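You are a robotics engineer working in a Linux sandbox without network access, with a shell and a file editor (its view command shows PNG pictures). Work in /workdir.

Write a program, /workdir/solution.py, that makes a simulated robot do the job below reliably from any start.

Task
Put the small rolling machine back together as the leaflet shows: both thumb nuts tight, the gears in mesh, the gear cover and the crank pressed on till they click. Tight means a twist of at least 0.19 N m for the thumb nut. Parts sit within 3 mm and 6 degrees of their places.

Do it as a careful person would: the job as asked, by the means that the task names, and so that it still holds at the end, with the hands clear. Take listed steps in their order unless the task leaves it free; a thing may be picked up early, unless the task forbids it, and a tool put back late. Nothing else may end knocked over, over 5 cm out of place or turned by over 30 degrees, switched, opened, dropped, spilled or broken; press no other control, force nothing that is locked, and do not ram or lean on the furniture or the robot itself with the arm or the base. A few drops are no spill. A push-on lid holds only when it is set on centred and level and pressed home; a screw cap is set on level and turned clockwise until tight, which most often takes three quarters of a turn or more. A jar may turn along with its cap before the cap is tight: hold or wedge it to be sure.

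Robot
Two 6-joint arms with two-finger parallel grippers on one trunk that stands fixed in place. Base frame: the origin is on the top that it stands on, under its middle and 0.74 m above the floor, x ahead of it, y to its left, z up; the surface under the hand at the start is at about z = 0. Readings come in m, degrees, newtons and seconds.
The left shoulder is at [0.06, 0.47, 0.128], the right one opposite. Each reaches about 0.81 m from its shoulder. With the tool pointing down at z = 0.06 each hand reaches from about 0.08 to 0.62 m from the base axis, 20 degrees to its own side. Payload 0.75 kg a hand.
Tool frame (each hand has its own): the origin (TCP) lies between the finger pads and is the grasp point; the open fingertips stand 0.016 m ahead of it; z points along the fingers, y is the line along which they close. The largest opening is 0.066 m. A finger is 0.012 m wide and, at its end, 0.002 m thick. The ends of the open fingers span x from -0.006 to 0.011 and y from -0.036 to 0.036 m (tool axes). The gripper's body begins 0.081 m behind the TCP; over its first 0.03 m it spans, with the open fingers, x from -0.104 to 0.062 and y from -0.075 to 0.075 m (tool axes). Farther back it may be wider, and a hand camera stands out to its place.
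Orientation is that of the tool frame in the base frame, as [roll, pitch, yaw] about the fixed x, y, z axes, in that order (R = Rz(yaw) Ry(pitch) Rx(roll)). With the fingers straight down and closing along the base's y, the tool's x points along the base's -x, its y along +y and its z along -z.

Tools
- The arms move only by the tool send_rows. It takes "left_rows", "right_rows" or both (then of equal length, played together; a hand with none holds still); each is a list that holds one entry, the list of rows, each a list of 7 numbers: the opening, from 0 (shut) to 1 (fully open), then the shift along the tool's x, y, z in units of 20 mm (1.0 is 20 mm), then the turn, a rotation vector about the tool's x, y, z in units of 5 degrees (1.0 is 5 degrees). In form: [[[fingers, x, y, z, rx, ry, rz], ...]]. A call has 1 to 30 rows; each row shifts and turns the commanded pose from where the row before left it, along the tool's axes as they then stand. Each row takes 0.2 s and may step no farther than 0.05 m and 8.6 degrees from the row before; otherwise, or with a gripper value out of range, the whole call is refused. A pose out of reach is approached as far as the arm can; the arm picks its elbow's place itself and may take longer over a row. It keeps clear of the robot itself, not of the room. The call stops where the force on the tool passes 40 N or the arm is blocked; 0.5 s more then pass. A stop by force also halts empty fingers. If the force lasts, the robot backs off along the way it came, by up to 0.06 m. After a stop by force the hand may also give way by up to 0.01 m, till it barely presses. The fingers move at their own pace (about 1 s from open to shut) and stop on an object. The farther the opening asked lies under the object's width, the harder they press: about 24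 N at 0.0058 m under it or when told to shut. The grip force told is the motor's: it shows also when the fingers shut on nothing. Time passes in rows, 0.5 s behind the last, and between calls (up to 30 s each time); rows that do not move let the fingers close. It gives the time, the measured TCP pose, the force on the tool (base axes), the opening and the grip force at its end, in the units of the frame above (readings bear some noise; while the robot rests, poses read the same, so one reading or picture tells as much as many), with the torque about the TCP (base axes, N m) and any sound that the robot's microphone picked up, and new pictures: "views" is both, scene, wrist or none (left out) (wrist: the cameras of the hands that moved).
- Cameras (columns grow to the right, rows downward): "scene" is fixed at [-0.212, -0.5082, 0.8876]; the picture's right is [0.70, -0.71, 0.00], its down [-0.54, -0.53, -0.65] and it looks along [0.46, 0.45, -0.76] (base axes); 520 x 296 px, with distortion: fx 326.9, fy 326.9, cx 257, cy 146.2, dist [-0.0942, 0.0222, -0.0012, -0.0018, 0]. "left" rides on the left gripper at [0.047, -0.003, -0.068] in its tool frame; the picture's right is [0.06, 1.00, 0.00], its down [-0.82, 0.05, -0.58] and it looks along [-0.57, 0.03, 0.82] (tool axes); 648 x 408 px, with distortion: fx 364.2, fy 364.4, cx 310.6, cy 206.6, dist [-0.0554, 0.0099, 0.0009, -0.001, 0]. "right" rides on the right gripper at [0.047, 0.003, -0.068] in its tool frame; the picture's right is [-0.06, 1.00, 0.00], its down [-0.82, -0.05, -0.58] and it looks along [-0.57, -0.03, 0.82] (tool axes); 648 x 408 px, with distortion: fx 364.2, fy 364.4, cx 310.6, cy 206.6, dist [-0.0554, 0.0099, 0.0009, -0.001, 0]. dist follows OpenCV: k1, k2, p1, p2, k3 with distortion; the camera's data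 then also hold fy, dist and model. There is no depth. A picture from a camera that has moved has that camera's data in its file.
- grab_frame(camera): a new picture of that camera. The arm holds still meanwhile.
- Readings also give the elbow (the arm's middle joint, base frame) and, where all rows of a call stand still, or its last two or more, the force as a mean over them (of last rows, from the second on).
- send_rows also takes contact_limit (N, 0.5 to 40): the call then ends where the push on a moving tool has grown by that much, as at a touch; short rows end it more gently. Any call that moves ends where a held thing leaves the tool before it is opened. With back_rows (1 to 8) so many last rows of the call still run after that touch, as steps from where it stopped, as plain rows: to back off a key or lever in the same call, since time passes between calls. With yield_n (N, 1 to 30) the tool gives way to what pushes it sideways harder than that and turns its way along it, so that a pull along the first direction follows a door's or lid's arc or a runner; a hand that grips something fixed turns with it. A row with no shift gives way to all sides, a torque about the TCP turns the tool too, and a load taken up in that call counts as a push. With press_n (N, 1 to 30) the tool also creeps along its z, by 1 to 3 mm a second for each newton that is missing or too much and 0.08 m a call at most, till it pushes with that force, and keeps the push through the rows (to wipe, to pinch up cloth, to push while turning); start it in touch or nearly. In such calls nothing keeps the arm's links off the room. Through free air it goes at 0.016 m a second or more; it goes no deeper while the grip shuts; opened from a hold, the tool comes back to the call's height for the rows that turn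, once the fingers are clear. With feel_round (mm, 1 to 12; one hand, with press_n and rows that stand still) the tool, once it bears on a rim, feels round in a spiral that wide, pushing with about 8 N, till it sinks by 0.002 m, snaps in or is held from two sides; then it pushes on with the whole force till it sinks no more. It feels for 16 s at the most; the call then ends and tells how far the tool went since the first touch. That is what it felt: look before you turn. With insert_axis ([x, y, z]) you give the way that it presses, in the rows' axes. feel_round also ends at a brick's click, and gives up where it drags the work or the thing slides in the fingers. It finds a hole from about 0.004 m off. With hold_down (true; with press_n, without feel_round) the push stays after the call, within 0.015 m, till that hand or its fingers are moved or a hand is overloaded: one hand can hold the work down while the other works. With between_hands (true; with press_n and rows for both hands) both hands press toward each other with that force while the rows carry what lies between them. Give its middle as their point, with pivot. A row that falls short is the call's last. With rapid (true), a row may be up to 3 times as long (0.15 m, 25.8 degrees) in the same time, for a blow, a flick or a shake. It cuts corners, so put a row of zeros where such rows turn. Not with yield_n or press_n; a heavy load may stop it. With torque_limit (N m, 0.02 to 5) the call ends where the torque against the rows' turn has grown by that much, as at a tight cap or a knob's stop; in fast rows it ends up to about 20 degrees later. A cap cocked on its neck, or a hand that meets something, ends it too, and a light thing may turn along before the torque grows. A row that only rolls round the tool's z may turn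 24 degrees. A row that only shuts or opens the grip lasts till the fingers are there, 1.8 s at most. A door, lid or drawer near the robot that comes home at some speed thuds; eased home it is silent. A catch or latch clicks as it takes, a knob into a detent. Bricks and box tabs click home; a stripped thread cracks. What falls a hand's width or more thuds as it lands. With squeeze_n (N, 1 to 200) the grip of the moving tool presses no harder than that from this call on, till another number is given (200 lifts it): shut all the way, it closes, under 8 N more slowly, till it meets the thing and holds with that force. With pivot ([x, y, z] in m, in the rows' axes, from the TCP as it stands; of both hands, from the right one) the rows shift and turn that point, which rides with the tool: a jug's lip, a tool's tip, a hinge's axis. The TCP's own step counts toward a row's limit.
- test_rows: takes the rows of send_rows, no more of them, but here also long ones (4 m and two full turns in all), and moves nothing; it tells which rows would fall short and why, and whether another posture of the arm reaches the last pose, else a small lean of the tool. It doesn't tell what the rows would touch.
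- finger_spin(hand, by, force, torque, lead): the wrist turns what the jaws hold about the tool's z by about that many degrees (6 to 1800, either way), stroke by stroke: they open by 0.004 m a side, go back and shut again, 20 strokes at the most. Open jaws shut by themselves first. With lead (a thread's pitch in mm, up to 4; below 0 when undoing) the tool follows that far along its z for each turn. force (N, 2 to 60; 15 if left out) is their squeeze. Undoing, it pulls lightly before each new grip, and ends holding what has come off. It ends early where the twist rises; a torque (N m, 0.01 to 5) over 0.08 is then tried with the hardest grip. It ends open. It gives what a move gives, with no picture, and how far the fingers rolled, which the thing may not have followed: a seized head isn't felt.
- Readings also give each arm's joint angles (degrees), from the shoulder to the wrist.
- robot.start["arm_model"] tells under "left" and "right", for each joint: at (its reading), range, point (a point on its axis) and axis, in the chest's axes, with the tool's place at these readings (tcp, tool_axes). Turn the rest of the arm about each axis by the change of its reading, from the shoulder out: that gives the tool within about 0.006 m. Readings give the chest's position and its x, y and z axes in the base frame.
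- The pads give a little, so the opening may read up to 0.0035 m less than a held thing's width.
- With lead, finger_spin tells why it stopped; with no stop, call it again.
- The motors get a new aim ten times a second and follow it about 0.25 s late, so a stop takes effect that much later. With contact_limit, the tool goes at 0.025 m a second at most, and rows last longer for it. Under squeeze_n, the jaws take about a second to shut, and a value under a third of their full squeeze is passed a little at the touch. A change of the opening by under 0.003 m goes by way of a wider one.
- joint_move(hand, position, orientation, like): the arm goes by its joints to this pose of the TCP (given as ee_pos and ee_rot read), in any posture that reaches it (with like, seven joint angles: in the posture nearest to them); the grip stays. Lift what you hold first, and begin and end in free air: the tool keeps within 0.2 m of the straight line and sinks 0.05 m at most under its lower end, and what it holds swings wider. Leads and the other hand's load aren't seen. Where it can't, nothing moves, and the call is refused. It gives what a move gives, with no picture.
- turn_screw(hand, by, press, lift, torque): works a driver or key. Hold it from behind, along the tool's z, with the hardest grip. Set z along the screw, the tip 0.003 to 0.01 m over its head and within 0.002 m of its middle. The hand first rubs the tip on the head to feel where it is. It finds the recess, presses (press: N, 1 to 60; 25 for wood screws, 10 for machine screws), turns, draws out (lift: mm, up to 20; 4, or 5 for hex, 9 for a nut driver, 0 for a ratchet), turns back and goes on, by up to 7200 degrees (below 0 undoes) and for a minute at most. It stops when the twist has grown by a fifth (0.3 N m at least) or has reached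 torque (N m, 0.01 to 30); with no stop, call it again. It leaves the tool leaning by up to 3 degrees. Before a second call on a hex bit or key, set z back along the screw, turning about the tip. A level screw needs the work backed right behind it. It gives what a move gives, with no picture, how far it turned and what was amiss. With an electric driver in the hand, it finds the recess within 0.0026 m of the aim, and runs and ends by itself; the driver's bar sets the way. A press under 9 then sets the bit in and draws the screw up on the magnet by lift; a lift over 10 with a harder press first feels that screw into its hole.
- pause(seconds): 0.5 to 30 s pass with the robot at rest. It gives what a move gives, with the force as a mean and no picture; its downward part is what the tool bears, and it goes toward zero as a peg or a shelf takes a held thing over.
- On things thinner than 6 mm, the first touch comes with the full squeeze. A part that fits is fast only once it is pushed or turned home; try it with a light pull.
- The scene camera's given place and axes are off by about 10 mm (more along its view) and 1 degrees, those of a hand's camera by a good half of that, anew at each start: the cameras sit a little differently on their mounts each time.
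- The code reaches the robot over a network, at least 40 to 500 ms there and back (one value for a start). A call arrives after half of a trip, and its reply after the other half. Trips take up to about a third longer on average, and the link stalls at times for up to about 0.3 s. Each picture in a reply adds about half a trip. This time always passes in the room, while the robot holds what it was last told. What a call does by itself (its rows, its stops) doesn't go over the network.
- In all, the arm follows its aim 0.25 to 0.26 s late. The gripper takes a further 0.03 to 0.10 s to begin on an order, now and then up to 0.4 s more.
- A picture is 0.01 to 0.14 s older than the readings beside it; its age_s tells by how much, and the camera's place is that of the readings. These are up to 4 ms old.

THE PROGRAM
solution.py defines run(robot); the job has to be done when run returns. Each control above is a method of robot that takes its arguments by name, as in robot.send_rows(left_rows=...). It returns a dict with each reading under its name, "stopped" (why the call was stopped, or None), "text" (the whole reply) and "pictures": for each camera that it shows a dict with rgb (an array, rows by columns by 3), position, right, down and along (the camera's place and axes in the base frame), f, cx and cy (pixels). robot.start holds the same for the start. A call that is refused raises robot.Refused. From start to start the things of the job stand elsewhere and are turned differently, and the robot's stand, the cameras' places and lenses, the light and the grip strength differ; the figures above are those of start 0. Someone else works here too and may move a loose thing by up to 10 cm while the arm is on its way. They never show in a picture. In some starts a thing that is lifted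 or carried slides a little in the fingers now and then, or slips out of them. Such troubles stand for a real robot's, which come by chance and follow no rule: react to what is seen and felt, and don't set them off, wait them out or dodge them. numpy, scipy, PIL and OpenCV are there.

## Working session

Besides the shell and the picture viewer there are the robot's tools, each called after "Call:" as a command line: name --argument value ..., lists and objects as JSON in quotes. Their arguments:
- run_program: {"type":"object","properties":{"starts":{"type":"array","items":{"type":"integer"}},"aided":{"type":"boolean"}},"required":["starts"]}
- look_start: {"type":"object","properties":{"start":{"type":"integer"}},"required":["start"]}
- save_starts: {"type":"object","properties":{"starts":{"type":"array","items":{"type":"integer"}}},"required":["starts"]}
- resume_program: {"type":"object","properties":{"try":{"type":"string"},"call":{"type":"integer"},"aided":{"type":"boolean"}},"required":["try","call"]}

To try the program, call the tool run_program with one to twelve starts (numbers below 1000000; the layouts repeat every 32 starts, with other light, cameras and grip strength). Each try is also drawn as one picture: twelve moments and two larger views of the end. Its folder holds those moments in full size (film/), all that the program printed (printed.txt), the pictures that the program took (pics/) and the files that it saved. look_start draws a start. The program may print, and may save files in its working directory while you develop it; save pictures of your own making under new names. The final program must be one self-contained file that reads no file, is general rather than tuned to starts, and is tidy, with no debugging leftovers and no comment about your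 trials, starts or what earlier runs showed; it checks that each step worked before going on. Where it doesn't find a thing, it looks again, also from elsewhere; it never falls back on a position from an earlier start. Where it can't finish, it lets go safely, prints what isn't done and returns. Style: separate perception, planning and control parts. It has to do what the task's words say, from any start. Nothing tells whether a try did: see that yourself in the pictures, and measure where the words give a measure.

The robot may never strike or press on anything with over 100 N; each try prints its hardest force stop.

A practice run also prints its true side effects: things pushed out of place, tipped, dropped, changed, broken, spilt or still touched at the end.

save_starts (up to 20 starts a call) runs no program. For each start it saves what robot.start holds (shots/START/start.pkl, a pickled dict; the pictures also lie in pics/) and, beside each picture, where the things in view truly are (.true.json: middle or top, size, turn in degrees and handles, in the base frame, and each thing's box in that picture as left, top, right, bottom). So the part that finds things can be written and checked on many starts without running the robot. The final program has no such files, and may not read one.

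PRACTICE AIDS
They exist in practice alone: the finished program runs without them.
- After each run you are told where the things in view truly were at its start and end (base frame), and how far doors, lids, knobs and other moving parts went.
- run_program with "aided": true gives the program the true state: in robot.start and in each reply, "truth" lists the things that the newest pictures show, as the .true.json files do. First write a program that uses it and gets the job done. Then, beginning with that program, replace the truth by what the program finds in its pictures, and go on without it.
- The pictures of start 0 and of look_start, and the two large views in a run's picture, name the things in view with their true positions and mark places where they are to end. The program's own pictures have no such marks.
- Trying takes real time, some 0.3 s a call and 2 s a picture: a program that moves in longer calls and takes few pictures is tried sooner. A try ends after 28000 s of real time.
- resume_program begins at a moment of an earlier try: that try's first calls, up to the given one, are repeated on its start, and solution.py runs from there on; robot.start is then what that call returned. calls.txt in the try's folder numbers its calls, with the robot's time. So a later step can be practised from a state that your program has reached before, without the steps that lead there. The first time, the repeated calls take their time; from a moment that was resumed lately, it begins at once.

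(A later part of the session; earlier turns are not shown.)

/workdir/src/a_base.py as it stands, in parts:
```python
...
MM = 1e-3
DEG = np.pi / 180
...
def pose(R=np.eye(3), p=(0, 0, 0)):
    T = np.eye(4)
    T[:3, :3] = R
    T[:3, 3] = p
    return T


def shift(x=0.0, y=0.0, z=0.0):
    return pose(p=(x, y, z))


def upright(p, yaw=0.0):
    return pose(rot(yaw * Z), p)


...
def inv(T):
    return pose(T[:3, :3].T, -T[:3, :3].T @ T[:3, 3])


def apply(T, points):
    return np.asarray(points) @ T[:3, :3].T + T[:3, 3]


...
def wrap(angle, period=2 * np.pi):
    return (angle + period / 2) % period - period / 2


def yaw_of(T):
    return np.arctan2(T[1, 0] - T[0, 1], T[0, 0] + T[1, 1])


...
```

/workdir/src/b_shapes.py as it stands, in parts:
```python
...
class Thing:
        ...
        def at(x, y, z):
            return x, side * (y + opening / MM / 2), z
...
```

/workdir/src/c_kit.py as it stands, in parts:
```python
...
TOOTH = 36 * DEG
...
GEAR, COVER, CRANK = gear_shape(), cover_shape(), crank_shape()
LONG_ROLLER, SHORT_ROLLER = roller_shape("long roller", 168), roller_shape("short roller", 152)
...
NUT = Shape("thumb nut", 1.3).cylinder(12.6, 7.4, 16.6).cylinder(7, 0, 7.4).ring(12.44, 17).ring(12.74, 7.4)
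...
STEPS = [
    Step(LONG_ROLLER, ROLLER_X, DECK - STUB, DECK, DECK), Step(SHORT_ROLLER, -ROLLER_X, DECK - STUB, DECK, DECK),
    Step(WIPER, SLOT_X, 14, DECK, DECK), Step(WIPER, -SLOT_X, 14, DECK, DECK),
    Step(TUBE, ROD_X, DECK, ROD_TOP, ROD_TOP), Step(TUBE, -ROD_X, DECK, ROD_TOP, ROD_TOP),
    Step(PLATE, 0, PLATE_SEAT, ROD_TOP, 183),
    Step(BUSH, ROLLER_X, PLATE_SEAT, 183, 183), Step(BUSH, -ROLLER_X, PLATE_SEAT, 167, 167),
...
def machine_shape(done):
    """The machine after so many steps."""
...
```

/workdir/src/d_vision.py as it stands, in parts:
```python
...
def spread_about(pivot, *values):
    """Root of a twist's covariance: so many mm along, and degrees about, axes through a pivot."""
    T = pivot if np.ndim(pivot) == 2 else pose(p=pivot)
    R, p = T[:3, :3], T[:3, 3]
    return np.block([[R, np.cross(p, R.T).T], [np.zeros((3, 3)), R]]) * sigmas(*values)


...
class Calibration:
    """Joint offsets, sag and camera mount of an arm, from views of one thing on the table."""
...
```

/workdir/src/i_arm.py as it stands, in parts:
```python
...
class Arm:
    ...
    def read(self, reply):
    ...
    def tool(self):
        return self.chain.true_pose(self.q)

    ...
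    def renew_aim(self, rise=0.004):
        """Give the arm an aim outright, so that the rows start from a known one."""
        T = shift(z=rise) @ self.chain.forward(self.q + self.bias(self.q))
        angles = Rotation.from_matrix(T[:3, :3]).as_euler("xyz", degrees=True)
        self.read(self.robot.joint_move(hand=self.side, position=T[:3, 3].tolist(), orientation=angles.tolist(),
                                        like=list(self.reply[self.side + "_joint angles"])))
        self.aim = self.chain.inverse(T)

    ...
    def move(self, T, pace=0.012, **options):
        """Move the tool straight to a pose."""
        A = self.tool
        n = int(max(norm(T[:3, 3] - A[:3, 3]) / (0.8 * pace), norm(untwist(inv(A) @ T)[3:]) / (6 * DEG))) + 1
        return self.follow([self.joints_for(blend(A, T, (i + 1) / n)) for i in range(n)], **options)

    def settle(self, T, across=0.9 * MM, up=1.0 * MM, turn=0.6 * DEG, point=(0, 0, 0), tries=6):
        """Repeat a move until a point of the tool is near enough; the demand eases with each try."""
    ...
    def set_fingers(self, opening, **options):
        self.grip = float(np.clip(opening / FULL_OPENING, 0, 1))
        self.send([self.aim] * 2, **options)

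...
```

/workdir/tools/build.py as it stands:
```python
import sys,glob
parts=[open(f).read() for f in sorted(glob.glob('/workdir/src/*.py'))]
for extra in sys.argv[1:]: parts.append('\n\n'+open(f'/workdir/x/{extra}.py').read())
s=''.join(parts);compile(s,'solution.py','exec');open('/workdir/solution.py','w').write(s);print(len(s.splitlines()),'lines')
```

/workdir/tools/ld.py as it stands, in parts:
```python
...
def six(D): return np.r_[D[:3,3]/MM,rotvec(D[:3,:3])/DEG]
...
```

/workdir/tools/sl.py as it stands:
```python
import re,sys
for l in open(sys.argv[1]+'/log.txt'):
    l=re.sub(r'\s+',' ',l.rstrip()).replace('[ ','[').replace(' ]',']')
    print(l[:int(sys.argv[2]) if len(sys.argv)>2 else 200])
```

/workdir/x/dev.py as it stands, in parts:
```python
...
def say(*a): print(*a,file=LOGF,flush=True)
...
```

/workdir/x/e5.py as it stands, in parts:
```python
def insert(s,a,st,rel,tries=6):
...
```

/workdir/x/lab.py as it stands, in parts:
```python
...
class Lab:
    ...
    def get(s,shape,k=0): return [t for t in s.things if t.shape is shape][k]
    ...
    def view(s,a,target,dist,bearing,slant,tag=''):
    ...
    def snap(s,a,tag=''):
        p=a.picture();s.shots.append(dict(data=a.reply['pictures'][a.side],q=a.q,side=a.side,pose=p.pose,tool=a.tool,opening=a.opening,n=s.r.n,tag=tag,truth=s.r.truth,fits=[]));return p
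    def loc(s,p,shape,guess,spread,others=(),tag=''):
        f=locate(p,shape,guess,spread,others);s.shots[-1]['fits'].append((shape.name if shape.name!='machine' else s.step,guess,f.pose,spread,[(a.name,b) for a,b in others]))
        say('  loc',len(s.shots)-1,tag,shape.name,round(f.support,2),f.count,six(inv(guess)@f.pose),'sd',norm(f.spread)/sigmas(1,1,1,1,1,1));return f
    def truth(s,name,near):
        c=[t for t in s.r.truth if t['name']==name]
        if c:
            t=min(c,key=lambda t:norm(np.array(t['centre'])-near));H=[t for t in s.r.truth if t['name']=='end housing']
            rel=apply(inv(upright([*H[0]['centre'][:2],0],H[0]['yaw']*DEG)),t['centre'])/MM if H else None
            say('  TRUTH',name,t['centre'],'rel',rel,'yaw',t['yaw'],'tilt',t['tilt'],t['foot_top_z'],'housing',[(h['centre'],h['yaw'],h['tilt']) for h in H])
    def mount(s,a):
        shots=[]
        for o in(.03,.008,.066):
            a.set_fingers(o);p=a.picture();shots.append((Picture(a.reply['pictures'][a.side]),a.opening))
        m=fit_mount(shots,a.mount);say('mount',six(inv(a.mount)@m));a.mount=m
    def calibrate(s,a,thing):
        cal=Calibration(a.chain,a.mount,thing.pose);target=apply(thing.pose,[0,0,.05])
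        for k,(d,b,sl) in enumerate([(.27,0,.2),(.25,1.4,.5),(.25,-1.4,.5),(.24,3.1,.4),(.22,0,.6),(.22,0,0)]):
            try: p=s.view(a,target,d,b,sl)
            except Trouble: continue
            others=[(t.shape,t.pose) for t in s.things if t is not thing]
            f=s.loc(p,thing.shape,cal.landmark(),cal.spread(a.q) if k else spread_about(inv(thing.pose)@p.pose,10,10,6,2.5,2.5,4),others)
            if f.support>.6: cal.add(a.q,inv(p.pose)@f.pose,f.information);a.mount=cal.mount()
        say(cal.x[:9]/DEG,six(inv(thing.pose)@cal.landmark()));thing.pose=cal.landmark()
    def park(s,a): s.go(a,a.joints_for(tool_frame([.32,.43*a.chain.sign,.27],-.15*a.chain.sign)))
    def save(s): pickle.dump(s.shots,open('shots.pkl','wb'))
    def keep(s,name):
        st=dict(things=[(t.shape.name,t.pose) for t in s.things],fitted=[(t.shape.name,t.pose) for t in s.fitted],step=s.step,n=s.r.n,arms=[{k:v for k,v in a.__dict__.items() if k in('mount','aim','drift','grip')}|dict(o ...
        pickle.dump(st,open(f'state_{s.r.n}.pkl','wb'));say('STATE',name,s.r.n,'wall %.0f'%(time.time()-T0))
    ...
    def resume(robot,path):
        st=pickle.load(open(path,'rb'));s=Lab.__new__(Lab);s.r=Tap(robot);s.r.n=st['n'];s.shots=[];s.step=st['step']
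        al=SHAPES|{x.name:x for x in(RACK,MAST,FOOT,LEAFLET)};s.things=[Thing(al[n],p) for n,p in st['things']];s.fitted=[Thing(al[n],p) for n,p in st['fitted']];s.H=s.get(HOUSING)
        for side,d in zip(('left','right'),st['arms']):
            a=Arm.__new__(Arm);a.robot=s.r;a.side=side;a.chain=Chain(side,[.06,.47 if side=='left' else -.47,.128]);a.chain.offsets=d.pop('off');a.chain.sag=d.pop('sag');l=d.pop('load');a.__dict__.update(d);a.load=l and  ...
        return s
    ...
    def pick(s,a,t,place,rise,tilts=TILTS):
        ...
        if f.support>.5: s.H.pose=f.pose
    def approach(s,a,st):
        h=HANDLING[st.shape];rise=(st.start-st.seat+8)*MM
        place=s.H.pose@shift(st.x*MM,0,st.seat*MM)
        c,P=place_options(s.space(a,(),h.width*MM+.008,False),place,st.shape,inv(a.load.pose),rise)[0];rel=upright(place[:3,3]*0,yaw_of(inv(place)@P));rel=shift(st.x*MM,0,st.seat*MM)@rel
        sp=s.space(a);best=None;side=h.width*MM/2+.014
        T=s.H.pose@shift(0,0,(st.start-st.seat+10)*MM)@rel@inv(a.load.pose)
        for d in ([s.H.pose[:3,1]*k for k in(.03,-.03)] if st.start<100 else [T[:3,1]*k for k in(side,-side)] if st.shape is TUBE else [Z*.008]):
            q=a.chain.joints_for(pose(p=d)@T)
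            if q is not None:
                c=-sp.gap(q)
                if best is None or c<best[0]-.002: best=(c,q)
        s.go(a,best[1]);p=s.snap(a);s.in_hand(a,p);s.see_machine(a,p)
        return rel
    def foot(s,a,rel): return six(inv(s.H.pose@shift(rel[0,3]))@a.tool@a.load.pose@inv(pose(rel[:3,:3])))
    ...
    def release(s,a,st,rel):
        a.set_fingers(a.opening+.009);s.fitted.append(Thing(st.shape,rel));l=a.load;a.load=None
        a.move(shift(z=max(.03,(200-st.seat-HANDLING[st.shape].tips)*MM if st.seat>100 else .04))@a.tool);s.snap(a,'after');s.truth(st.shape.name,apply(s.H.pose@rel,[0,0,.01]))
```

Call:
resume_program --try "024_start17" --call 354 --aided true

```text
start 17: the program ran to its end; ended at 663 s after 51 calls; force stops 0; side effects: roller nut1 is still touched; picture: runs/026_start17/film.png
truly, at the start (base frame, m): end housing middle [0.25, 0.141, 0.078], turned -95.0 degrees; long roller middle [0.36, 0.412, 0.093], turned -99.0 degrees; short roller middle [0.351, 0.353, 0.085], turned -99.0 degrees; side plate middle [0.344, -0.045, 0.015], turned -96.0 degrees; blue wiper middle [0.291, 0.422, 0.066], turned -99.0 degrees; spacer tube middle [0.342, 0.293, 0.075], turned -99.0 degrees; nylon bush middle [0.355, 0.114, 0.007], turned 180.0 degrees; brass gear middle [0.43, 0.116, 0.005], turned -71.0 degrees; blue wiper middle [0.282, 0.363, 0.066], turned -99.0 degrees; spacer tube middle [0.273, 0.304, 0.075], turned -99.0 degrees; nylon bush middle [0.377, 0.184, 0.007], turned 162.0 degrees; brass gear middle [0.34, -0.15, 0.005], turned 96.0 degrees; thumb nut middle [0.073, 0.179, 0.009], turned 47.0 degrees; thumb nut middle [0.212, -0.076, 0.009], turned 35.0 degrees; gear cover middle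 [0.091, -0.154, 0.013], turned 176.0 degrees; crank middle [0.132, 0.122, 0.018], turned -87.0 degrees
truly, at the end (base frame, m): end housing middle [0.259, 0.138, 0.079], turned -104.0 degrees; long roller middle [0.256, 0.125, 0.1], turned 133.0 degrees; short roller middle [0.262, 0.15, 0.092], turned -178.0 degrees; side plate middle [0.259, 0.137, 0.14], turned -104.0 degrees; blue wiper middle [0.251, 0.107, 0.074], turned 76.0 degrees; nylon bush middle [0.256, 0.125, 0.144], turned -105.0 degrees; brass gear middle [0.43, 0.116, 0.005], turned -71.0 degrees; blue wiper middle [0.267, 0.169, 0.075], turned -104.0 degrees; nylon bush middle [0.262, 0.15, 0.144], turned 149.0 degrees; brass gear middle [0.34, -0.15, 0.005], turned 96.0 degrees; thumb nut middle [0.073, 0.179, 0.009], turned 47.0 degrees; thumb nut middle [0.246, 0.085, 0.151], turned -35.0 degrees; gear cover middle [0.091, -0.154, 0.013], turned 176.0 degrees; crank middle [0.132, 0.122, 0.018], turned -87.0 degrees; clear barrel middle [0.29, -0.46, 0.056], turned -90.0 degrees; pine rest middle [0.344, -0.045, 0.006], turned -96.0 degrees
77.8733913898468
```

```bash
cd /workdir && python tools/sl.py runs/026_start17 | sed -e 's/TRUTH.* yaw/      yaw/' -e 's/dq \[\S* \S* \S* \S* \S* /dq6 [/' -e 's/lead \[\S* \S* \S* \S* \S* /lead6 [/'
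```

```text
 roll -20 dt 0.9 dq6 [18.85] lead6 [0.83] p [56.06 -5.17 168.48] [-0.7 0.3 -0.3] [0.04, 0.0, 0.02] 0.03 None
 loc 0 thumb nut 0.69 108 [1. -2.42 -0.37 0.01 0.01 0.] sd [0.08 0.11 0.13 0.22 0.22 0.]
       yaw -25.0 tilt 0 [0.142, 0.159] housing [([0.25, 0.139, 0.078], -98.0, 0)]
 roll 3 dt 0.9 dq6 [-1.51] lead6 [-1.04] p [55.18 -2.21 165.81] [0.9 -2.7 -1.6] [-0.02, 0.04, 0.24] 0.0241 None
       yaw -25.0 tilt 0 [0.142, 0.159] housing [([0.25, 0.139, 0.078], -98.0, 0)]
 roll 3 dt 0.9 dq6 [-3.13] lead6 [-0.82] p [55.32 -2.7 165.8] [0.3 -1.4 0.5] [-0.01, -0.01, 0.19] 0.0237 None
       yaw -25.0 tilt 0 [0.142, 0.159] housing [([0.25, 0.139, 0.078], -98.0, 0)]
 roll 3 dt 1.0 dq6 [-2.83] lead6 [-0.79] p [55.09 -2.22 165.82] [2.6 -3.6 0.6] [0.03, 0.04, 0.15] 0.0237 None
       yaw -25.0 tilt 0 [0.142, 0.159] housing [([0.25, 0.139, 0.078], -98.0, 0)]
 roll 3 dt 1.0 dq6 [-3.3] lead6 [-0.39] p [55.01 -2.52 165.92] [-0.1 -1.9 -0.3] [-0.2, -0.22, 0.02] 0.0229 None
       yaw -25.0 tilt 0 [0.142, 0.159] housing [([0.25, 0.139, 0.078], -98.0, 0)]
 roll 3 dt 0.9 dq6 [-2.72] lead6 [-0.67] p [55.16 -3.11 165.91] [0.9 -1.9 -0.4] [-0.04, -0.01, 0.11] 0.0229 None
       yaw -25.0 tilt 0 [0.142, 0.159] housing [([0.25, 0.139, 0.078], -98.0, 0)]
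 roll 3 dt 1.0 dq6 [-3.09] lead6 [-0.56] p [55.29 -3.51 166.] [0.7 -1.5 -0.1] [-0.03, -0.07, 0.18] 0.0229 None
       yaw -25.0 tilt 0 [0.142, 0.159] housing [([0.25, 0.139, 0.078], -98.0, 0)]
 roll 3 dt 0.9 dq6 [-1.95] lead6 [-1.36] p [55.09 -3.42 166.01] [0.8 -3. 0.] [0.02, 0.0, 0.29] 0.0229 None
       yaw -26.0 tilt 0 [0.142, 0.159] housing [([0.25, 0.139, 0.078], -98.0, 0)]
press [1.4 -0.5 6.8]
 roll 3 dt 0.9 dq6 [-2.45] lead6 [-1.22] p [55.1 -3.62 165.84] [-0.6 0.5 4.2] [0.05, 0.02, 0.37] 0.0229 None
       yaw -26.0 tilt 0 [0.142, 0.159] housing [([0.25, 0.139, 0.078], -98.0, 0)]
 roll 3 dt 1.2 dq6 [-3.02] lead6 [-0.91] p [55.33 -4.01 165.73] [-0.9 -0.1 4.1] [0.09, -0.04, 0.38] 0.0229 None
       yaw -27.0 tilt 0 [0.142, 0.159] housing [([0.25, 0.139, 0.078], -98.0, 0)]
 roll 3 dt 0.9 dq6 [-2.78] lead6 [-0.73] p [55.16 -4.42 165.82] [-2.4 1.2 4.5] [0.1, -0.04, 0.36] 0.0233 None
       yaw -27.0 tilt 0 [0.142, 0.159] housing [([0.25, 0.139, 0.078], -98.0, 0)]
 roll 3 dt 1.0 dq6 [-2.63] lead6 [-0.8] p [55.1 -4.93 165.82] [-3.3 1.5 6.1] [0.09, -0.01, 0.35] 0.0237 None
       yaw -28.0 tilt 0 [0.142, 0.159] housing [([0.25, 0.139, 0.078], -98.0, 0)]
 roll 3 dt 1.0 dq6 [-2.6] lead6 [-0.9] p [54.97 -5.74 165.82] [-2.2 1.6 5.7] [0.05, 0.01, 0.33] 0.0237 None
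       yaw -28.0 tilt 0 [0.142, 0.159] housing [([0.25, 0.139, 0.078], -98.0, 0)]
 roll 3 dt 1.0 dq6 [-3.11] lead6 [-0.61] p [55.2 -6.03 165.71] [-2.5 2.9 4.1] [-0.03, 0.04, 0.12] 0.0233 None
       yaw -28.0 tilt 0 [0.142, 0.159] housing [([0.25, 0.139, 0.078], -98.0, 0)]
 roll 3 dt 1.0 dq6 [-2.5] lead6 [-1.02] p [54.81 -6.16 165.72] [-3. 2.8 6.3] [0.03, 0.08, 0.22] 0.0233 None
       yaw -29.0 tilt 0 [0.142, 0.159] housing [([0.251, 0.139, 0.078], -99.0, 0)]
press [-3.5 3.9 11.7]
 roll 3 dt 1.0 dq6 [-3.07] lead6 [-0.61] p [53.83 -6.33 165.57] [-4.1 7.1 13.8] [0.17, 0.03, 0.27] 0.0229 None
       yaw -29.0 tilt 0 [0.142, 0.159] housing [([0.251, 0.139, 0.078], -99.0, 0)]
 roll 3 dt 1.0 dq6 [-2.4] lead6 [-1.11] p [53.64 -6.45 165.47] [-4.7 6.7 11.9] [0.15, -0.03, 0.29] 0.0226 None
       yaw -29.0 tilt 0 [0.142, 0.159] housing [([0.251, 0.139, 0.078], -99.0, 0)]
 roll 3 dt 0.9 dq6 [-3.18] lead6 [-0.83] p [53.38 -6.87 165.48] [-3.5 5.8 13.1] [0.29, 0.03, 0.26] 0.0226 None
       yaw -30.0 tilt 0 [0.142, 0.159] housing [([0.252, 0.138, 0.078], -99.0, 0)]
 roll 3 dt 1.0 dq6 [-2.69] lead6 [-1.03] p [52.96 -6.7 165.48] [-4.8 8.9 11.6] [0.18, 0.0, 0.29] 0.0222 None
       yaw -31.0 tilt 0 [0.142, 0.159] housing [([0.253, 0.138, 0.078], -100.0, 0)]
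 roll 3 dt 1.1 dq6 [-3.06] lead6 [-0.78] p [52.46 -6.64 165.79] [-3.8 6.8 13.4] [0.26, 0.03, 0.25] 0.0222 None
       yaw -32.0 tilt 0 [0.142, 0.159] housing [([0.254, 0.138, 0.078], -101.0, 0)]
 roll 3 dt 1.0 dq6 [-2.61] lead6 [-0.97] p [51.92 -6.18 165.8] [-3.3 6.3 13.5] [0.29, 0.04, 0.3] 0.0226 None
       yaw -34.0 tilt 0 [0.142, 0.159] housing [([0.257, 0.139, 0.079], -103.0, 0)]
 roll 3 dt 1.0 dq6 [-2.61] lead6 [-1.02] p [51.64 -5.29 165.61] [-2.9 7.4 13.6] [0.31, 0.06, 0.32] 0.0226 None
       yaw -35.0 tilt 1 [0.142, 0.159] housing [([0.259, 0.138, 0.079], -104.0, 1)]
```

```bash
cd /workdir
python - <<'EOF'
s=open('/workdir/x/lab.py').read()
s=s.replace("cal=Calibration(a.chain,a.mount,thing.pose);target=apply(thing.pose,[0,0,.05])","cal=Calibration(a.chain,a.mount,thing.pose);target=apply(thing.pose,[0,0,.05 if s.step<7 else .14])")
s=s.replace("others=[(t.shape,t.pose) for t in s.things if t is not thing]","others=[(t.shape,t.pose) for t in s.things if t is not thing and t is not s.H]")
s=s.replace("def approach(s,a,st):","def approach(s,a,st,yaw=0):").replace("place=s.H.pose@shift(st.x*MM,0,st.seat*MM)\n        c,P","place=s.H.pose@upright([st.x*MM,0,st.seat*MM],yaw)\n        c,P").replace("rel=upright(place[:3,3]*0,yaw_of(inv(place)@P))","rel=upright(place[:3,3]*0,yaw_of(inv(s.H.pose)@P))")
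s=s.replace("[Z*.008])","[s.H.pose[:3,1]*k for k in(.05,-.05)] if st.shape is COVER else [Z*.008])")
open('/workdir/x/lab.py','w').write(s)
EOF
cat > x/e7.py <<'EOF'
def run(robot):
    s=Lab.resume(robot,'/workdir/runs/024_start17/state_354.pkl');L=a=s.L
    try:
        a.set_fingers(.032);a.renew_aim(.001);a.move(shift(z=.06)@a.tool);s.fitted.append(Thing(NUT,shift(.054,0,.142)));s.step=10
        a.set_fingers(.066);p=s.view(a,apply(s.H.pose,[0,0,.14]),.2,0,.3);s.H.pose=s.loc(p,machine_shape(10),s.H.pose,spread_about([0,0,.14],5,5,1,.3,.3,4)).pose
        s.step=11;yaw=0
        while s.step<13:
            s.keep(f'step {s.step}');st=STEPS[s.step]
            s.pick(L,s.get(st.shape),s.H.pose@upright([st.x*MM,0,st.seat*MM],yaw),(st.start-st.seat+8)*MM)
            s.keep('held')
            rel=s.approach(L,st,yaw)
            if s.step==12:
                f=s.loc(s.snap(a),GEAR,s.H.pose@s.fitted[-1].pose,spread_about([0,0,0],1,1,1,.3,.3,10),[(GEAR,a.tool@a.load.pose),(LONG_ROLLER,s.H.pose@shift(.013,0,.015))])
                A=yaw_of(inv(s.H.pose)@f.pose);B=yaw_of(rel);say('A,B',A/DEG,B/DEG);rel=rel@upright([0,0,0],wrap(18*DEG-A-B,TOOTH))
            insert(s,L,st,rel);s.release(L,st,rel);s.step+=1;yaw=18*DEG-yaw_of(rel)
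        s.keep('gears');a.set_fingers(.066);s.view(a,apply(s.H.pose,[0,0,.16]),.12,0,.1);s.park(L)
        R=s.R;R.renew_aim(.02);s.mount(R);m=Thing(machine_shape(13),s.H.pose);s.calibrate(R,m);s.H.pose=m.pose;s.keep('cal')
        st=STEPS[13]
        for b,sl in((0,.1),(1.5,.6),(-1.5,.6),(0,.8)): s.view(R,s.get(COVER).pose[:3,3],.15,b,sl,'cover')
        s.pick(R,s.get(st.shape),s.H.pose@upright([st.x*MM,0,st.seat*MM]),(st.start-st.seat+8)*MM);s.keep('held')
    finally: s.save();print(time.time()-T0)
EOF
python tools/build.py dev lab e5 e7
```

```text
1258 lines
```

Call:
resume_program --try "024_start17" --call 354 --aided true

```text
start 17: the program ran to its end; ended at 781 s after 93 calls; force stops 0; side effects: roller cover is still touched; picture: runs/027_start17/film.png
truly, at the start (base frame, m): end housing middle [0.25, 0.141, 0.078], turned -95.0 degrees; long roller middle [0.36, 0.412, 0.093], turned -99.0 degrees; short roller middle [0.351, 0.353, 0.085], turned -99.0 degrees; side plate middle [0.344, -0.045, 0.015], turned -96.0 degrees; blue wiper middle [0.291, 0.422, 0.066], turned -99.0 degrees; spacer tube middle [0.342, 0.293, 0.075], turned -99.0 degrees; nylon bush middle [0.355, 0.114, 0.007], turned 180.0 degrees; brass gear middle [0.43, 0.116, 0.005], turned -71.0 degrees; blue wiper middle [0.282, 0.363, 0.066], turned -99.0 degrees; spacer tube middle [0.273, 0.304, 0.075], turned -99.0 degrees; nylon bush middle [0.377, 0.184, 0.007], turned 162.0 degrees; brass gear middle [0.34, -0.15, 0.005], turned 96.0 degrees; thumb nut middle [0.073, 0.179, 0.009], turned 47.0 degrees; thumb nut middle [0.212, -0.076, 0.009], turned 35.0 degrees; gear cover middle [0.091, -0.154, 0.013], turned 176.0 degrees; crank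 middle [0.132, 0.122, 0.018], turned -87.0 degrees
truly, at the end (base frame, m): end housing middle [0.25, 0.139, 0.078], turned -98.0 degrees; long roller middle [0.248, 0.126, 0.099], turned 139.0 degrees; short roller middle [0.252, 0.151, 0.091], turned -172.0 degrees; side plate middle [0.25, 0.138, 0.139], turned -98.0 degrees; nylon bush middle [0.248, 0.126, 0.143], turned -100.0 degrees; brass gear middle [0.248, 0.126, 0.155], turned -171.0 degrees; nylon bush middle [0.252, 0.151, 0.143], turned 158.0 degrees; brass gear middle [0.252, 0.151, 0.155], turned 65.0 degrees; thumb nut middle [0.073, 0.179, 0.009], turned 47.0 degrees; thumb nut middle [0.243, 0.085, 0.15], turned -25.0 degrees; gear cover middle [0.091, -0.155, 0.042], turned 176.0 degrees; crank middle [0.132, 0.122, 0.018], turned -87.0 degrees; white piston middle [0.19, -0.34, 0.008], turned -90.0 degrees; pine parts block middle [0.312, 0.36, 0.02], turned -98.0 degrees; seal ring middle [0.19, -0.405, 0.004], turned -90.0 degrees; pine rest middle [0.344, -0.045, 0.006], turned -96.0 degrees
104.01514601707458
```

```bash
cd /workdir && python tools/sl.py runs/027_start17 170
```

```text
 loc 0 machine 0.77 484 [0.44 1.19 -0.71 0.04 0.47 -3.15] sd [0.24 0.25 0.11 0.09 0.09 0.04]
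STATE step 11 360 wall 8
 loc 1 far brass gear 0.98 105 [0.8 5.13 -2.12 -0.08 0.13 -0.1] sd [0.33 0.19 0.84 0.28 0.28 0.16]
grip [-0.85 -2.61 20.78 -93.69 128.95 19.91]
 loc 2 near brass gear 0.9 105 [-0.62 0.55 1.05 0.27 -0.1 0.02] sd [0.09 0.27 0.33 0.23 0.23 0.12]
pick brass gear calls 4 err [-0.52 0.77 -0.01 -0.08 -0.15 -0.2] after [-0.5 1.36 0.31 -0.4 -0.16 -0.02] open 0.0278 grip 29.1 F [-2.1 2.3 0.2]
 loc 3 hand brass gear 0.84 93 [0.37 0.75 0.08 0.33 -0.4 0.28] sd [0.14 0.36 0.29 0.23 0.21 0.14]
 in hand change [-0.63 -0.03 0.22 0.13 -0.44 -0.37] foot [-0.78 -0.12 0.27]
STATE held 372 wall 18
 loc 4 hand brass gear 0.77 94 [0.83 2.24 -2.09 -0.77 0.22 -0.13] sd [0.12 0.33 0.26 0.19 0.2 0.12]
 in hand change [-1.62 -0.08 2.96 0.08 0.8 0.11] foot [-1.34 -0.09 2.87]
 loc 4 machine machine 0.86 94 [-1.51 -0.8 0.91 -0.21 0.38 0.09] sd [0.45 0.31 0.17 0.11 0.15 0.12]
 hover [-2.46 1.18 190.52 0.37 0.02 0.18]
 settled 0 [0.25 0.41 185.69 0.11 0.13 -0.05] [0.8 0. 0.4]
 peck 0 [1.79 -0.66 180.15 0.08 -0.56 -0.18] [0. -0.9 3.5]
 settled 1 [0.49 0.3 186.5 0.01 0.03 0.01] [-0.8 0.6 -2.2]
 peck 1 [1.87 0.11 178.5 -0.09 -0.25 -0.26] [0.2 -1. 0.4]
 near [2.75 0.26 157.09 -0.1 -0.45 -0.21] [0.8 -1.4 1.3]
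 seat [2.66 0.26 148.8 0.26 -0.56 -0.46] [0.7 -1.7 1.]
 TRUTH brass gear [0.248, 0.126, 0.155] rel [13.15 -0.17 155.] yaw -171.0 tilt 0 [0.15, 0.16] housing [([0.25, 0.139, 0.078], -98.0, 0)]
STATE step 12 385 wall 36
 loc 6 far brass gear 1.0 105 [-0.76 -5.32 -3.13 0.03 -0.12 0.1] sd [0.28 0.13 0.68 0.28 0.28 0.13]
grip [3.63 2.63 20.83 153.6 49.91 -49.91]
 loc 7 near brass gear 0.94 103 [-0.2 -0.43 1.51 -0.05 0.2 0.03] sd [0.26 0.19 0.29 0.2 0.2 0.13]
pick brass gear calls 5 err [1.05 -0.87 0.22 0.19 0.27 -0.22] after [0.2 2.28 0.94 0.08 -0.04 0.02] open 0.0278 grip 29.0 F [1.8 -2.6 3.8]
 loc 8 hand brass gear 0.98 92 [-0.88 -0.54 0.63 -0.08 0.26 0.21] sd [0.34 0.23 0.2 0.17 0.18 0.15]
 in hand change [-1.12 -0.07 0.06 -0.06 -0.26 -0.22] foot [-1.2 -0.08 0.1]
STATE held 398 wall 47
 loc 9 hand brass gear 0.91 91 [0.25 0.48 -3.14 1.02 -1.14 -0.06] sd [0.34 0.24 0.21 0.17 0.17 0.15]
 in hand change [1.74 -0.19 2.46 0.17 1.53 -0.04] foot [2.23 -0.25 2.27]
 loc 9 machine machine 0.8 105 [-0.19 -0.8 0.05 -0.29 0.06 0.] sd [0.49 0.35 0.14 0.13 0.17 0.09]
 loc 10 brass gear 0.0 3 [0. 0. 0. 0. 0. 0.] sd [1. 1. 1. 0.3 0.3 10.]
A,B -72.00000000000001 162.0
 hover [-0.42 -1.32 174.36 -0.04 0.1 -0.3]
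 settled 0 [-0.18 -0.33 169.87 -0.01 -0. -0.11] [-0.7 -0.5 0.5]
 peck 0 [1.08 0.41 161.39 0.04 -0.2 0.17] [0. -1.6 1.3]
 near [1.26 0.85 154.21 0.18 -0.38 0.61] [-0.3 -1.5 1.]
 seat [1.92 0.71 148.92 0.41 -0.61 0.41] [-0.4 -0.2 5.2]
 TRUTH brass gear [0.252, 0.151, 0.155] rel [-12.16 0.31 155.] yaw 65.0 tilt 0 [0.15, 0.16] housing [([0.25, 0.139, 0.078], -98.0, 0)]
STATE gears 409 wall 63
mount [-5.47 7.68 -5.01 -0.04 0.51 0.06]
 loc 13 machine 0.6 372 [15.82 -1.01 -7.17 -0.27 -3.15 -2.5] sd [0.43 0.42 0.25 0.16 0.13 0.06]
 loc 14 machine 0.66 469 [7.23 1.66 -6.74 0.12 -2.19 -2.62] sd [0.16 0.13 0.18 0.05 0.05 0.06]
 loc 15 machine 0.65 503 [-0.31 -5.05 0.03 0.16 0.94 0.84] sd [0.12 0.17 0.17 0.06 0.04 0.07]
 loc 16 machine 0.61 384 [0.98 0.79 -0.28 -0.02 -0.19 -0.05] sd [0.33 0.26 0.13 0.1 0.1 0.04]
[0.27 0.04 -0.26 1.77 -0.9 -2.12 -0.07 0.03 0.12] [-4.69 -8.74 0.25 0.02 -0.01 -0.44]
STATE cal 428 wall 84
 loc 21 far gear cover 1.0 128 [0.76 -3.83 -0.31 -0.25 0.16 0.04] sd [0.08 0.12 0.13 0.17 0.21 0.11]
grip [-4.48 0. 27.53 0. 144. 0.]
 loc 22 near gear cover 0.9 106 [-0.35 2.02 -0.37 0.32 0.08 -0.19] sd [0.13 0.07 0.09 0.17 0.09 0.07]
pick gear cover calls 3 err [0.5 -0.52 -0.48 0.27 0.09 0.13] after [0.54 -0.52 -0.26 0.27 0.09 0.13] open 0.0411 grip 28.9 F [1.3 0.9 3.]
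 loc 23 hand gear cover 0.9 103 [0.58 0.44 -0.19 0.21 0.25 0.24] sd [0.13 0.05 0.05 0.12 0.06 0.07]
 in hand change [-0.47 0.32 0.54 -0.31 0.25 -0.07] foot [-0.36 0.44 0.49]
STATE held 447 wall 104
```

```bash
cd /workdir
cat > x/e7.py <<'EOF'
def click(s,a,st,rel):
    pt=a.load.pose[:3,3]
    a.move(s.at(a,st,rel,st.start+8));a.settle(s.at(a,st,rel,st.start+4),.7*MM,point=pt,up=2*MM);say(' hover',s.foot(a,rel))
    for z in np.r_[np.arange(st.start-2,st.seat+8,-6),np.arange(st.seat+6,st.seat-25,-3)]:
        a.move(s.at(a,st,rel,z),pace=.003,free=False);say(' z',z,s.foot(a,rel),a.force)
        if a.force[2]>25 or 'click' in a.reply['text']: break
    s.snap(a,'pressed');s.truth(st.shape.name,a.tool[:3,3]);say(list(a.reply))
def run(robot):
    s=Lab.resume(robot,'/workdir/runs/027_start17/state_447.pkl');a=s.R
    try:
        st=STEPS[13];rel=s.approach(a,st);s.keep('cover');click(s,a,st,rel);s.release(a,st,rel);s.step+=1
        a.set_fingers(.066);s.view(a,apply(s.H.pose,[0,0,.16]),.14,0,.7,'m');s.park(a);s.keep('crank')
        a=s.L;a.set_fingers(.066);p=s.view(a,apply(s.H.pose,[0,0,.14]),.2,0,.3);s.H.pose=s.loc(p,machine_shape(14),s.H.pose,spread_about([0,0,.14],8,8,1,.3,.3,2)).pose
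        st=STEPS[14];s.pick(a,s.get(st.shape),s.H.pose@upright([st.x*MM,0,st.seat*MM]),(st.start-st.seat+8)*MM);s.keep('held')
        rel=s.approach(a,st);click(s,a,st,rel);s.release(a,st,rel);s.step+=1
        a.set_fingers(.066);s.view(a,apply(s.H.pose,[0,0,.16]),.16,0,.9,'m');s.view(a,apply(s.H.pose,[0,0,.16]),.16,1.5,.9,'m');s.keep('end')
    finally: s.save();print(time.time()-T0)
EOF
python tools/build.py dev lab e5 e7
```

```text
1254 lines
```

Call:
resume_program --try "027_start17" --call 447 --aided true

```text
start 17: the program crashed; ended at 778 s after 0 calls; force stops 0; side effects: roller cover is still touched; picture: runs/028_start17/film.png
truly, at the start (base frame, m): end housing middle [0.25, 0.141, 0.078], turned -95.0 degrees; long roller middle [0.36, 0.412, 0.093], turned -99.0 degrees; short roller middle [0.351, 0.353, 0.085], turned -99.0 degrees; side plate middle [0.344, -0.045, 0.015], turned -96.0 degrees; blue wiper middle [0.291, 0.422, 0.066], turned -99.0 degrees; spacer tube middle [0.342, 0.293, 0.075], turned -99.0 degrees; nylon bush middle [0.355, 0.114, 0.007], turned 180.0 degrees; brass gear middle [0.43, 0.116, 0.005], turned -71.0 degrees; blue wiper middle [0.282, 0.363, 0.066], turned -99.0 degrees; spacer tube middle [0.273, 0.304, 0.075], turned -99.0 degrees; nylon bush middle [0.377, 0.184, 0.007], turned 162.0 degrees; brass gear middle [0.34, -0.15, 0.005], turned 96.0 degrees; thumb nut middle [0.073, 0.179, 0.009], turned 47.0 degrees; thumb nut middle [0.212, -0.076, 0.009], turned 35.0 degrees; gear cover middle [0.091, -0.154, 0.013], turned 176.0 degrees; crank middle [0.132, 0.122, 0.018], turned -87.0 degrees
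truly, at the end (base frame, m): end housing middle [0.25, 0.139, 0.078], turned -98.0 degrees; long roller middle [0.248, 0.126, 0.099], turned 139.0 degrees; short roller middle [0.252, 0.151, 0.091], turned -172.0 degrees; side plate middle [0.25, 0.138, 0.139], turned -98.0 degrees; spacer tube middle [0.243, 0.085, 0.081], turned 10.0 degrees; nylon bush middle [0.248, 0.126, 0.143], turned -100.0 degrees; brass gear middle [0.248, 0.126, 0.155], turned -171.0 degrees; nylon bush middle [0.252, 0.151, 0.143], turned 156.0 degrees; brass gear middle [0.389, -0.258, 0.005], turned -32.0 degrees; thumb nut middle [0.073, 0.179, 0.009], turned 47.0 degrees; thumb nut middle [0.243, 0.085, 0.15], turned -25.0 degrees; gear cover middle [0.091, -0.155, 0.042], turned 176.0 degrees; crank middle [0.132, 0.122, 0.018], turned -87.0 degrees; pine rest middle [0.344, -0.045, 0.006], turned -96.0 degrees; rolling machine leaflet middle [0.571, 0.147, 0.133], turned -92.0 degrees; white piston middle [0.19, -0.34, 0.008], turned -90.0 degrees
81.80859160423279
Traceback (most recent call last):
  File "solution.py", line 1248, in run
    st=STEPS[13];rel=s.approach(a,st);s.keep('cover');click(s,a,st,rel);s.release(a,st,rel);s.step+=1
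                     ~~~~~~~~~~^^^^^^
  File "solution.py", line 1196, in approach
    c,P=place_options(s.space(a,(),h.width*MM+.008,False),place,st.shape,inv(a.load.pose),rise)[0];rel=upright(place[:3,3]*0,yaw_of(inv(s.H.pose)@P));rel=shift(st.x*MM,0,st.seat*MM)@rel
        ~~~~~~~~~~~~~~~~~~~~~~~~~~~~~~~~~~~~~~~~~~~~~~~~~~~~~~~~~~~~~~~~~~~~~~~~~~~~~~~~~~~~~~~^^^
IndexError: list index out of range
```

```bash
cd /workdir && python tools/sl.py runs/028_start17 250
```

```text
(no output)
```

```bash
cd /workdir && ls runs/028_start17 runs/028_start17/film; sed -n 385,412p runs/028_start17/calls.txt | cut -c1-200; python - <<'EOF'
exec(open('/workdir/tools/ld.py').read())
st=pickle.load(open('runs/027_start17/state_447.pkl','rb'))
print([(n,six(p)[[0,1,2,5]]) for n,p in st['things']]);print(st['arms'][1])
EOF
```

```text
runs/028_start17:
calls.txt
film
film.png
log.txt
pics
printed.txt
shots.pkl
solution.py

runs/028_start17/film:
00_613s.png
01_613s.png
02_647s.png
03_647s.png
04_681s.png
05_681s.png
06_721s.png
07_721s.png
08_759s.png
09_759s.png
10_778s.png
11_778s.png
385 663.4 s send_rows
386 664.9 s send_rows
387 669.3 s send_rows
388 670.1 s send_rows
389 671.9 s send_rows
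390 675.4 s send_rows
391 676.2 s send_rows
392 677.8 s send_rows
393 678.9 s send_rows
394 680.0 s send_rows
395 681.0 s send_rows
396 682.3 s send_rows
397 684.0 s send_rows
398 685.0 s send_rows
399 687.8 s send_rows
400 688.7 s send_rows
401 689.8 s send_rows
402 691.0 s send_rows
403 692.1 s send_rows
404 693.8 s send_rows
405 695.0 s send_rows
406 696.7 s send_rows
407 698.2 s send_rows
408 700.1 s send_rows
409 701.0 s send_rows
410 702.5 s send_rows
411 704.3 s send_rows
412 705.2 s send_rows
[('end housing', array([245.03, 146.01,   0.79, -97.98])), ('thumb nut', array([ 73., 179.,   0.,  47.])), ('crank', array([130.29, 154.66,   0.  , -87.  ])), ('rack', array([316.5 , 357.83,   0.  , -99.  ])), ('mast', array([0., 0., 0., 0.])), ('foot of an arm', array([ 60., 470.,   0.,   0.])), ('foot of an arm', array([  60., -470.,    0.,    0.])), ('leaflet', array([470., 108.,   0.,   0.]))]
{'mount': array([[-0.05, -0.81, -0.58,  0.04],
       [ 1.  , -0.05, -0.02, -0.  ],
       [-0.01, -0.58,  0.82, -0.08],
       [ 0.  ,  0.  ,  0.  ,  1.  ]]), 'aim': array([ 1.11,  0.17,  2.07,  0.59,  1.22, -2.23]), 'drift': array([ 0.,  0.,  0.,  0., -0.,  0.]), 'grip': 0.0, 'off': array([ 0.  ,  0.  , -0.  ,  0.03, -0.02, -0.04]), 'sag': array([-0.,  0.,  0.]), 'load': ('gear cover', array([[-0.81,  0.  , -0.59,  0.01],
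       [ 0.  ,  1.  , -0.  ,  0.  ],
       [ 0.59, -0.01, -0.81,  0.03],
       [ 0.  ,  0.  ,  0.  ,  1.  ]]))}
```

```bash
cd /workdir && python - <<'EOF'
import cv2,numpy as np,glob
fs=[f for f in sorted(glob.glob('runs/028_start17/film/*.png'))][2:10:2]
print(fs,cv2.imread(fs[0]).shape)
ims=[cv2.imread(f) for f in fs];h,w=ims[0].shape[:2]
ims=[cv2.resize(i[int(h*.15):int(h*.75),int(w*.3):int(w*.85)],(700,430),interpolation=cv2.INTER_CUBIC) for i in ims]
cv2.imwrite('v/a.png',np.vstack([np.hstack(ims[:2]),np.hstack(ims[2:])]))
EOF
```

```text
['runs/028_start17/film/02_647s.png', 'runs/028_start17/film/04_681s.png', 'runs/028_start17/film/06_721s.png', 'runs/028_start17/film/08_759s.png'] (400, 640, 3)
```

View /workdir/v/a.png

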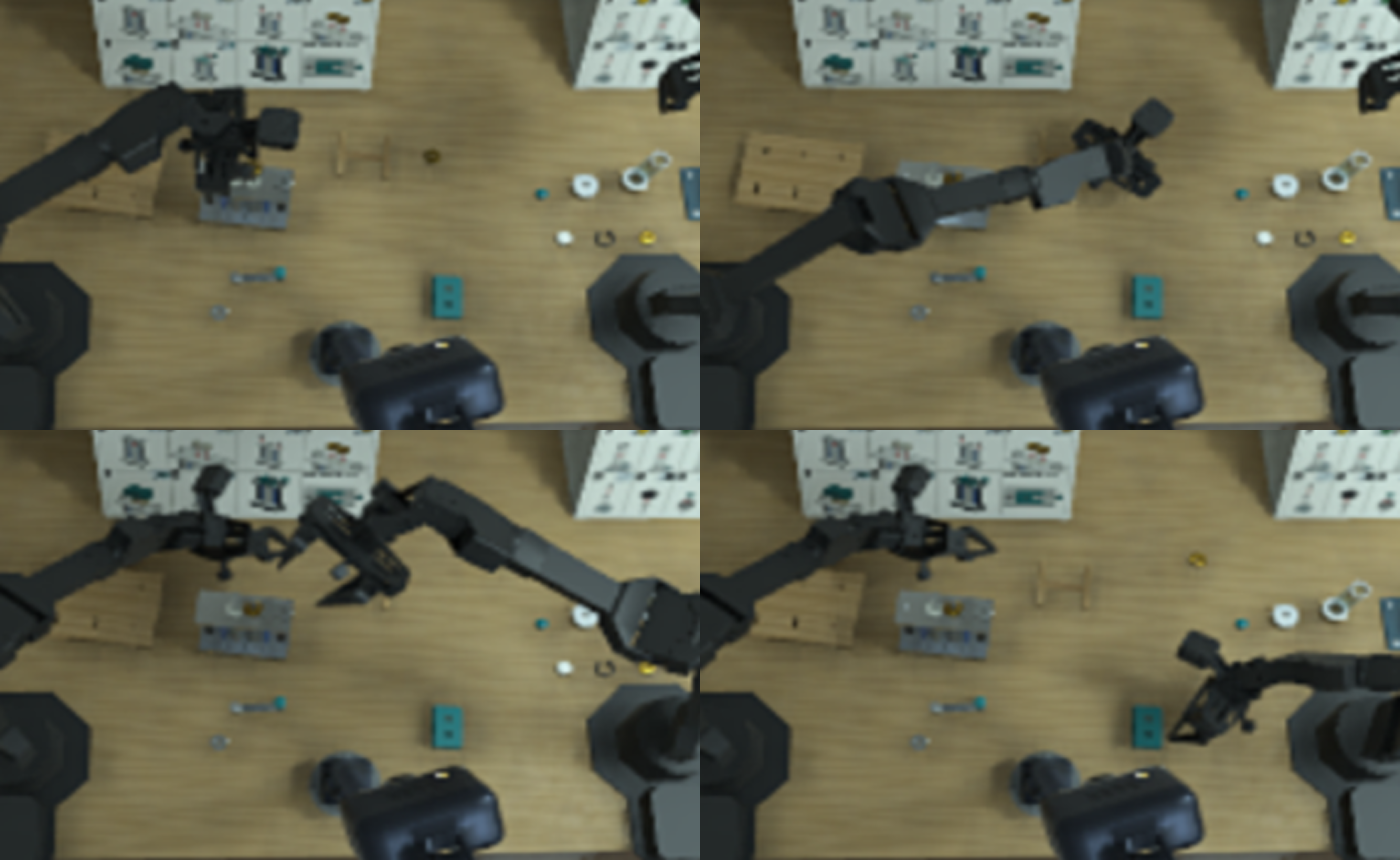

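```bash
cd /workdir
python - <<'EOF'
s=open('/workdir/x/e7.py').read()
s=s.replace("state_447.pkl');a=s.R\n    try:\n        st=STEPS[13];","state_428.pkl');a=s.R\n    try:\n        say(s.L.tool[:3,3]);st=STEPS[13];s.pick(a,s.get(st.shape),s.H.pose@upright([st.x*MM,0,st.seat*MM]),(st.start-st.seat+8)*MM);")
open('/workdir/x/e7.py','w').write(s)
EOF
python tools/build.py dev lab e5 e7
```

```text
1254 lines
```

Call:
resume_program --try "027_start17" --call 428 --aided true

```text
start 17: the program ran to its end; ended at 908 s after 80 calls; force stops 0; side effects: none; picture: runs/029_start17/film.png
truly, at the start (base frame, m): end housing middle [0.25, 0.141, 0.078], turned -95.0 degrees; long roller middle [0.36, 0.412, 0.093], turned -99.0 degrees; short roller middle [0.351, 0.353, 0.085], turned -99.0 degrees; side plate middle [0.344, -0.045, 0.015], turned -96.0 degrees; blue wiper middle [0.291, 0.422, 0.066], turned -99.0 degrees; spacer tube middle [0.342, 0.293, 0.075], turned -99.0 degrees; nylon bush middle [0.355, 0.114, 0.007], turned 180.0 degrees; brass gear middle [0.43, 0.116, 0.005], turned -71.0 degrees; blue wiper middle [0.282, 0.363, 0.066], turned -99.0 degrees; spacer tube middle [0.273, 0.304, 0.075], turned -99.0 degrees; nylon bush middle [0.377, 0.184, 0.007], turned 162.0 degrees; brass gear middle [0.34, -0.15, 0.005], turned 96.0 degrees; thumb nut middle [0.073, 0.179, 0.009], turned 47.0 degrees; thumb nut middle [0.212, -0.076, 0.009], turned 35.0 degrees; gear cover middle [0.091, -0.154, 0.013], turned 176.0 degrees; crank middle [0.132, 0.122, 0.018], turned -87.0 degrees
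truly, at the end (base frame, m): end housing middle [0.25, 0.139, 0.078], turned -98.0 degrees; long roller middle [0.249, 0.126, 0.099], turned 139.0 degrees; short roller middle [0.252, 0.151, 0.091], turned -172.0 degrees; side plate middle [0.25, 0.138, 0.139], turned -98.0 degrees; blue wiper middle [0.246, 0.107, 0.074], turned 82.0 degrees; spacer tube middle [0.243, 0.085, 0.081], turned 10.0 degrees; nylon bush middle [0.249, 0.125, 0.143], turned -95.0 degrees; brass gear middle [0.249, 0.125, 0.155], turned -166.0 degrees; blue wiper middle [0.255, 0.17, 0.074], turned -98.0 degrees; spacer tube middle [0.258, 0.192, 0.081], turned -157.0 degrees; thumb nut middle [0.073, 0.179, 0.009], turned 47.0 degrees; thumb nut middle [0.243, 0.085, 0.15], turned -24.0 degrees; gear cover middle [0.251, 0.143, 0.167], turned 82.0 degrees; crank middle [0.229, -0.024, 0.01], turned 79.0 degrees; clear barrel middle [0.29, -0.46, 0.056], turned -90.0 degrees; knurled head middle [0.28, -0.38, 0.011], turned -90.0 degrees
269.9836165904999
```

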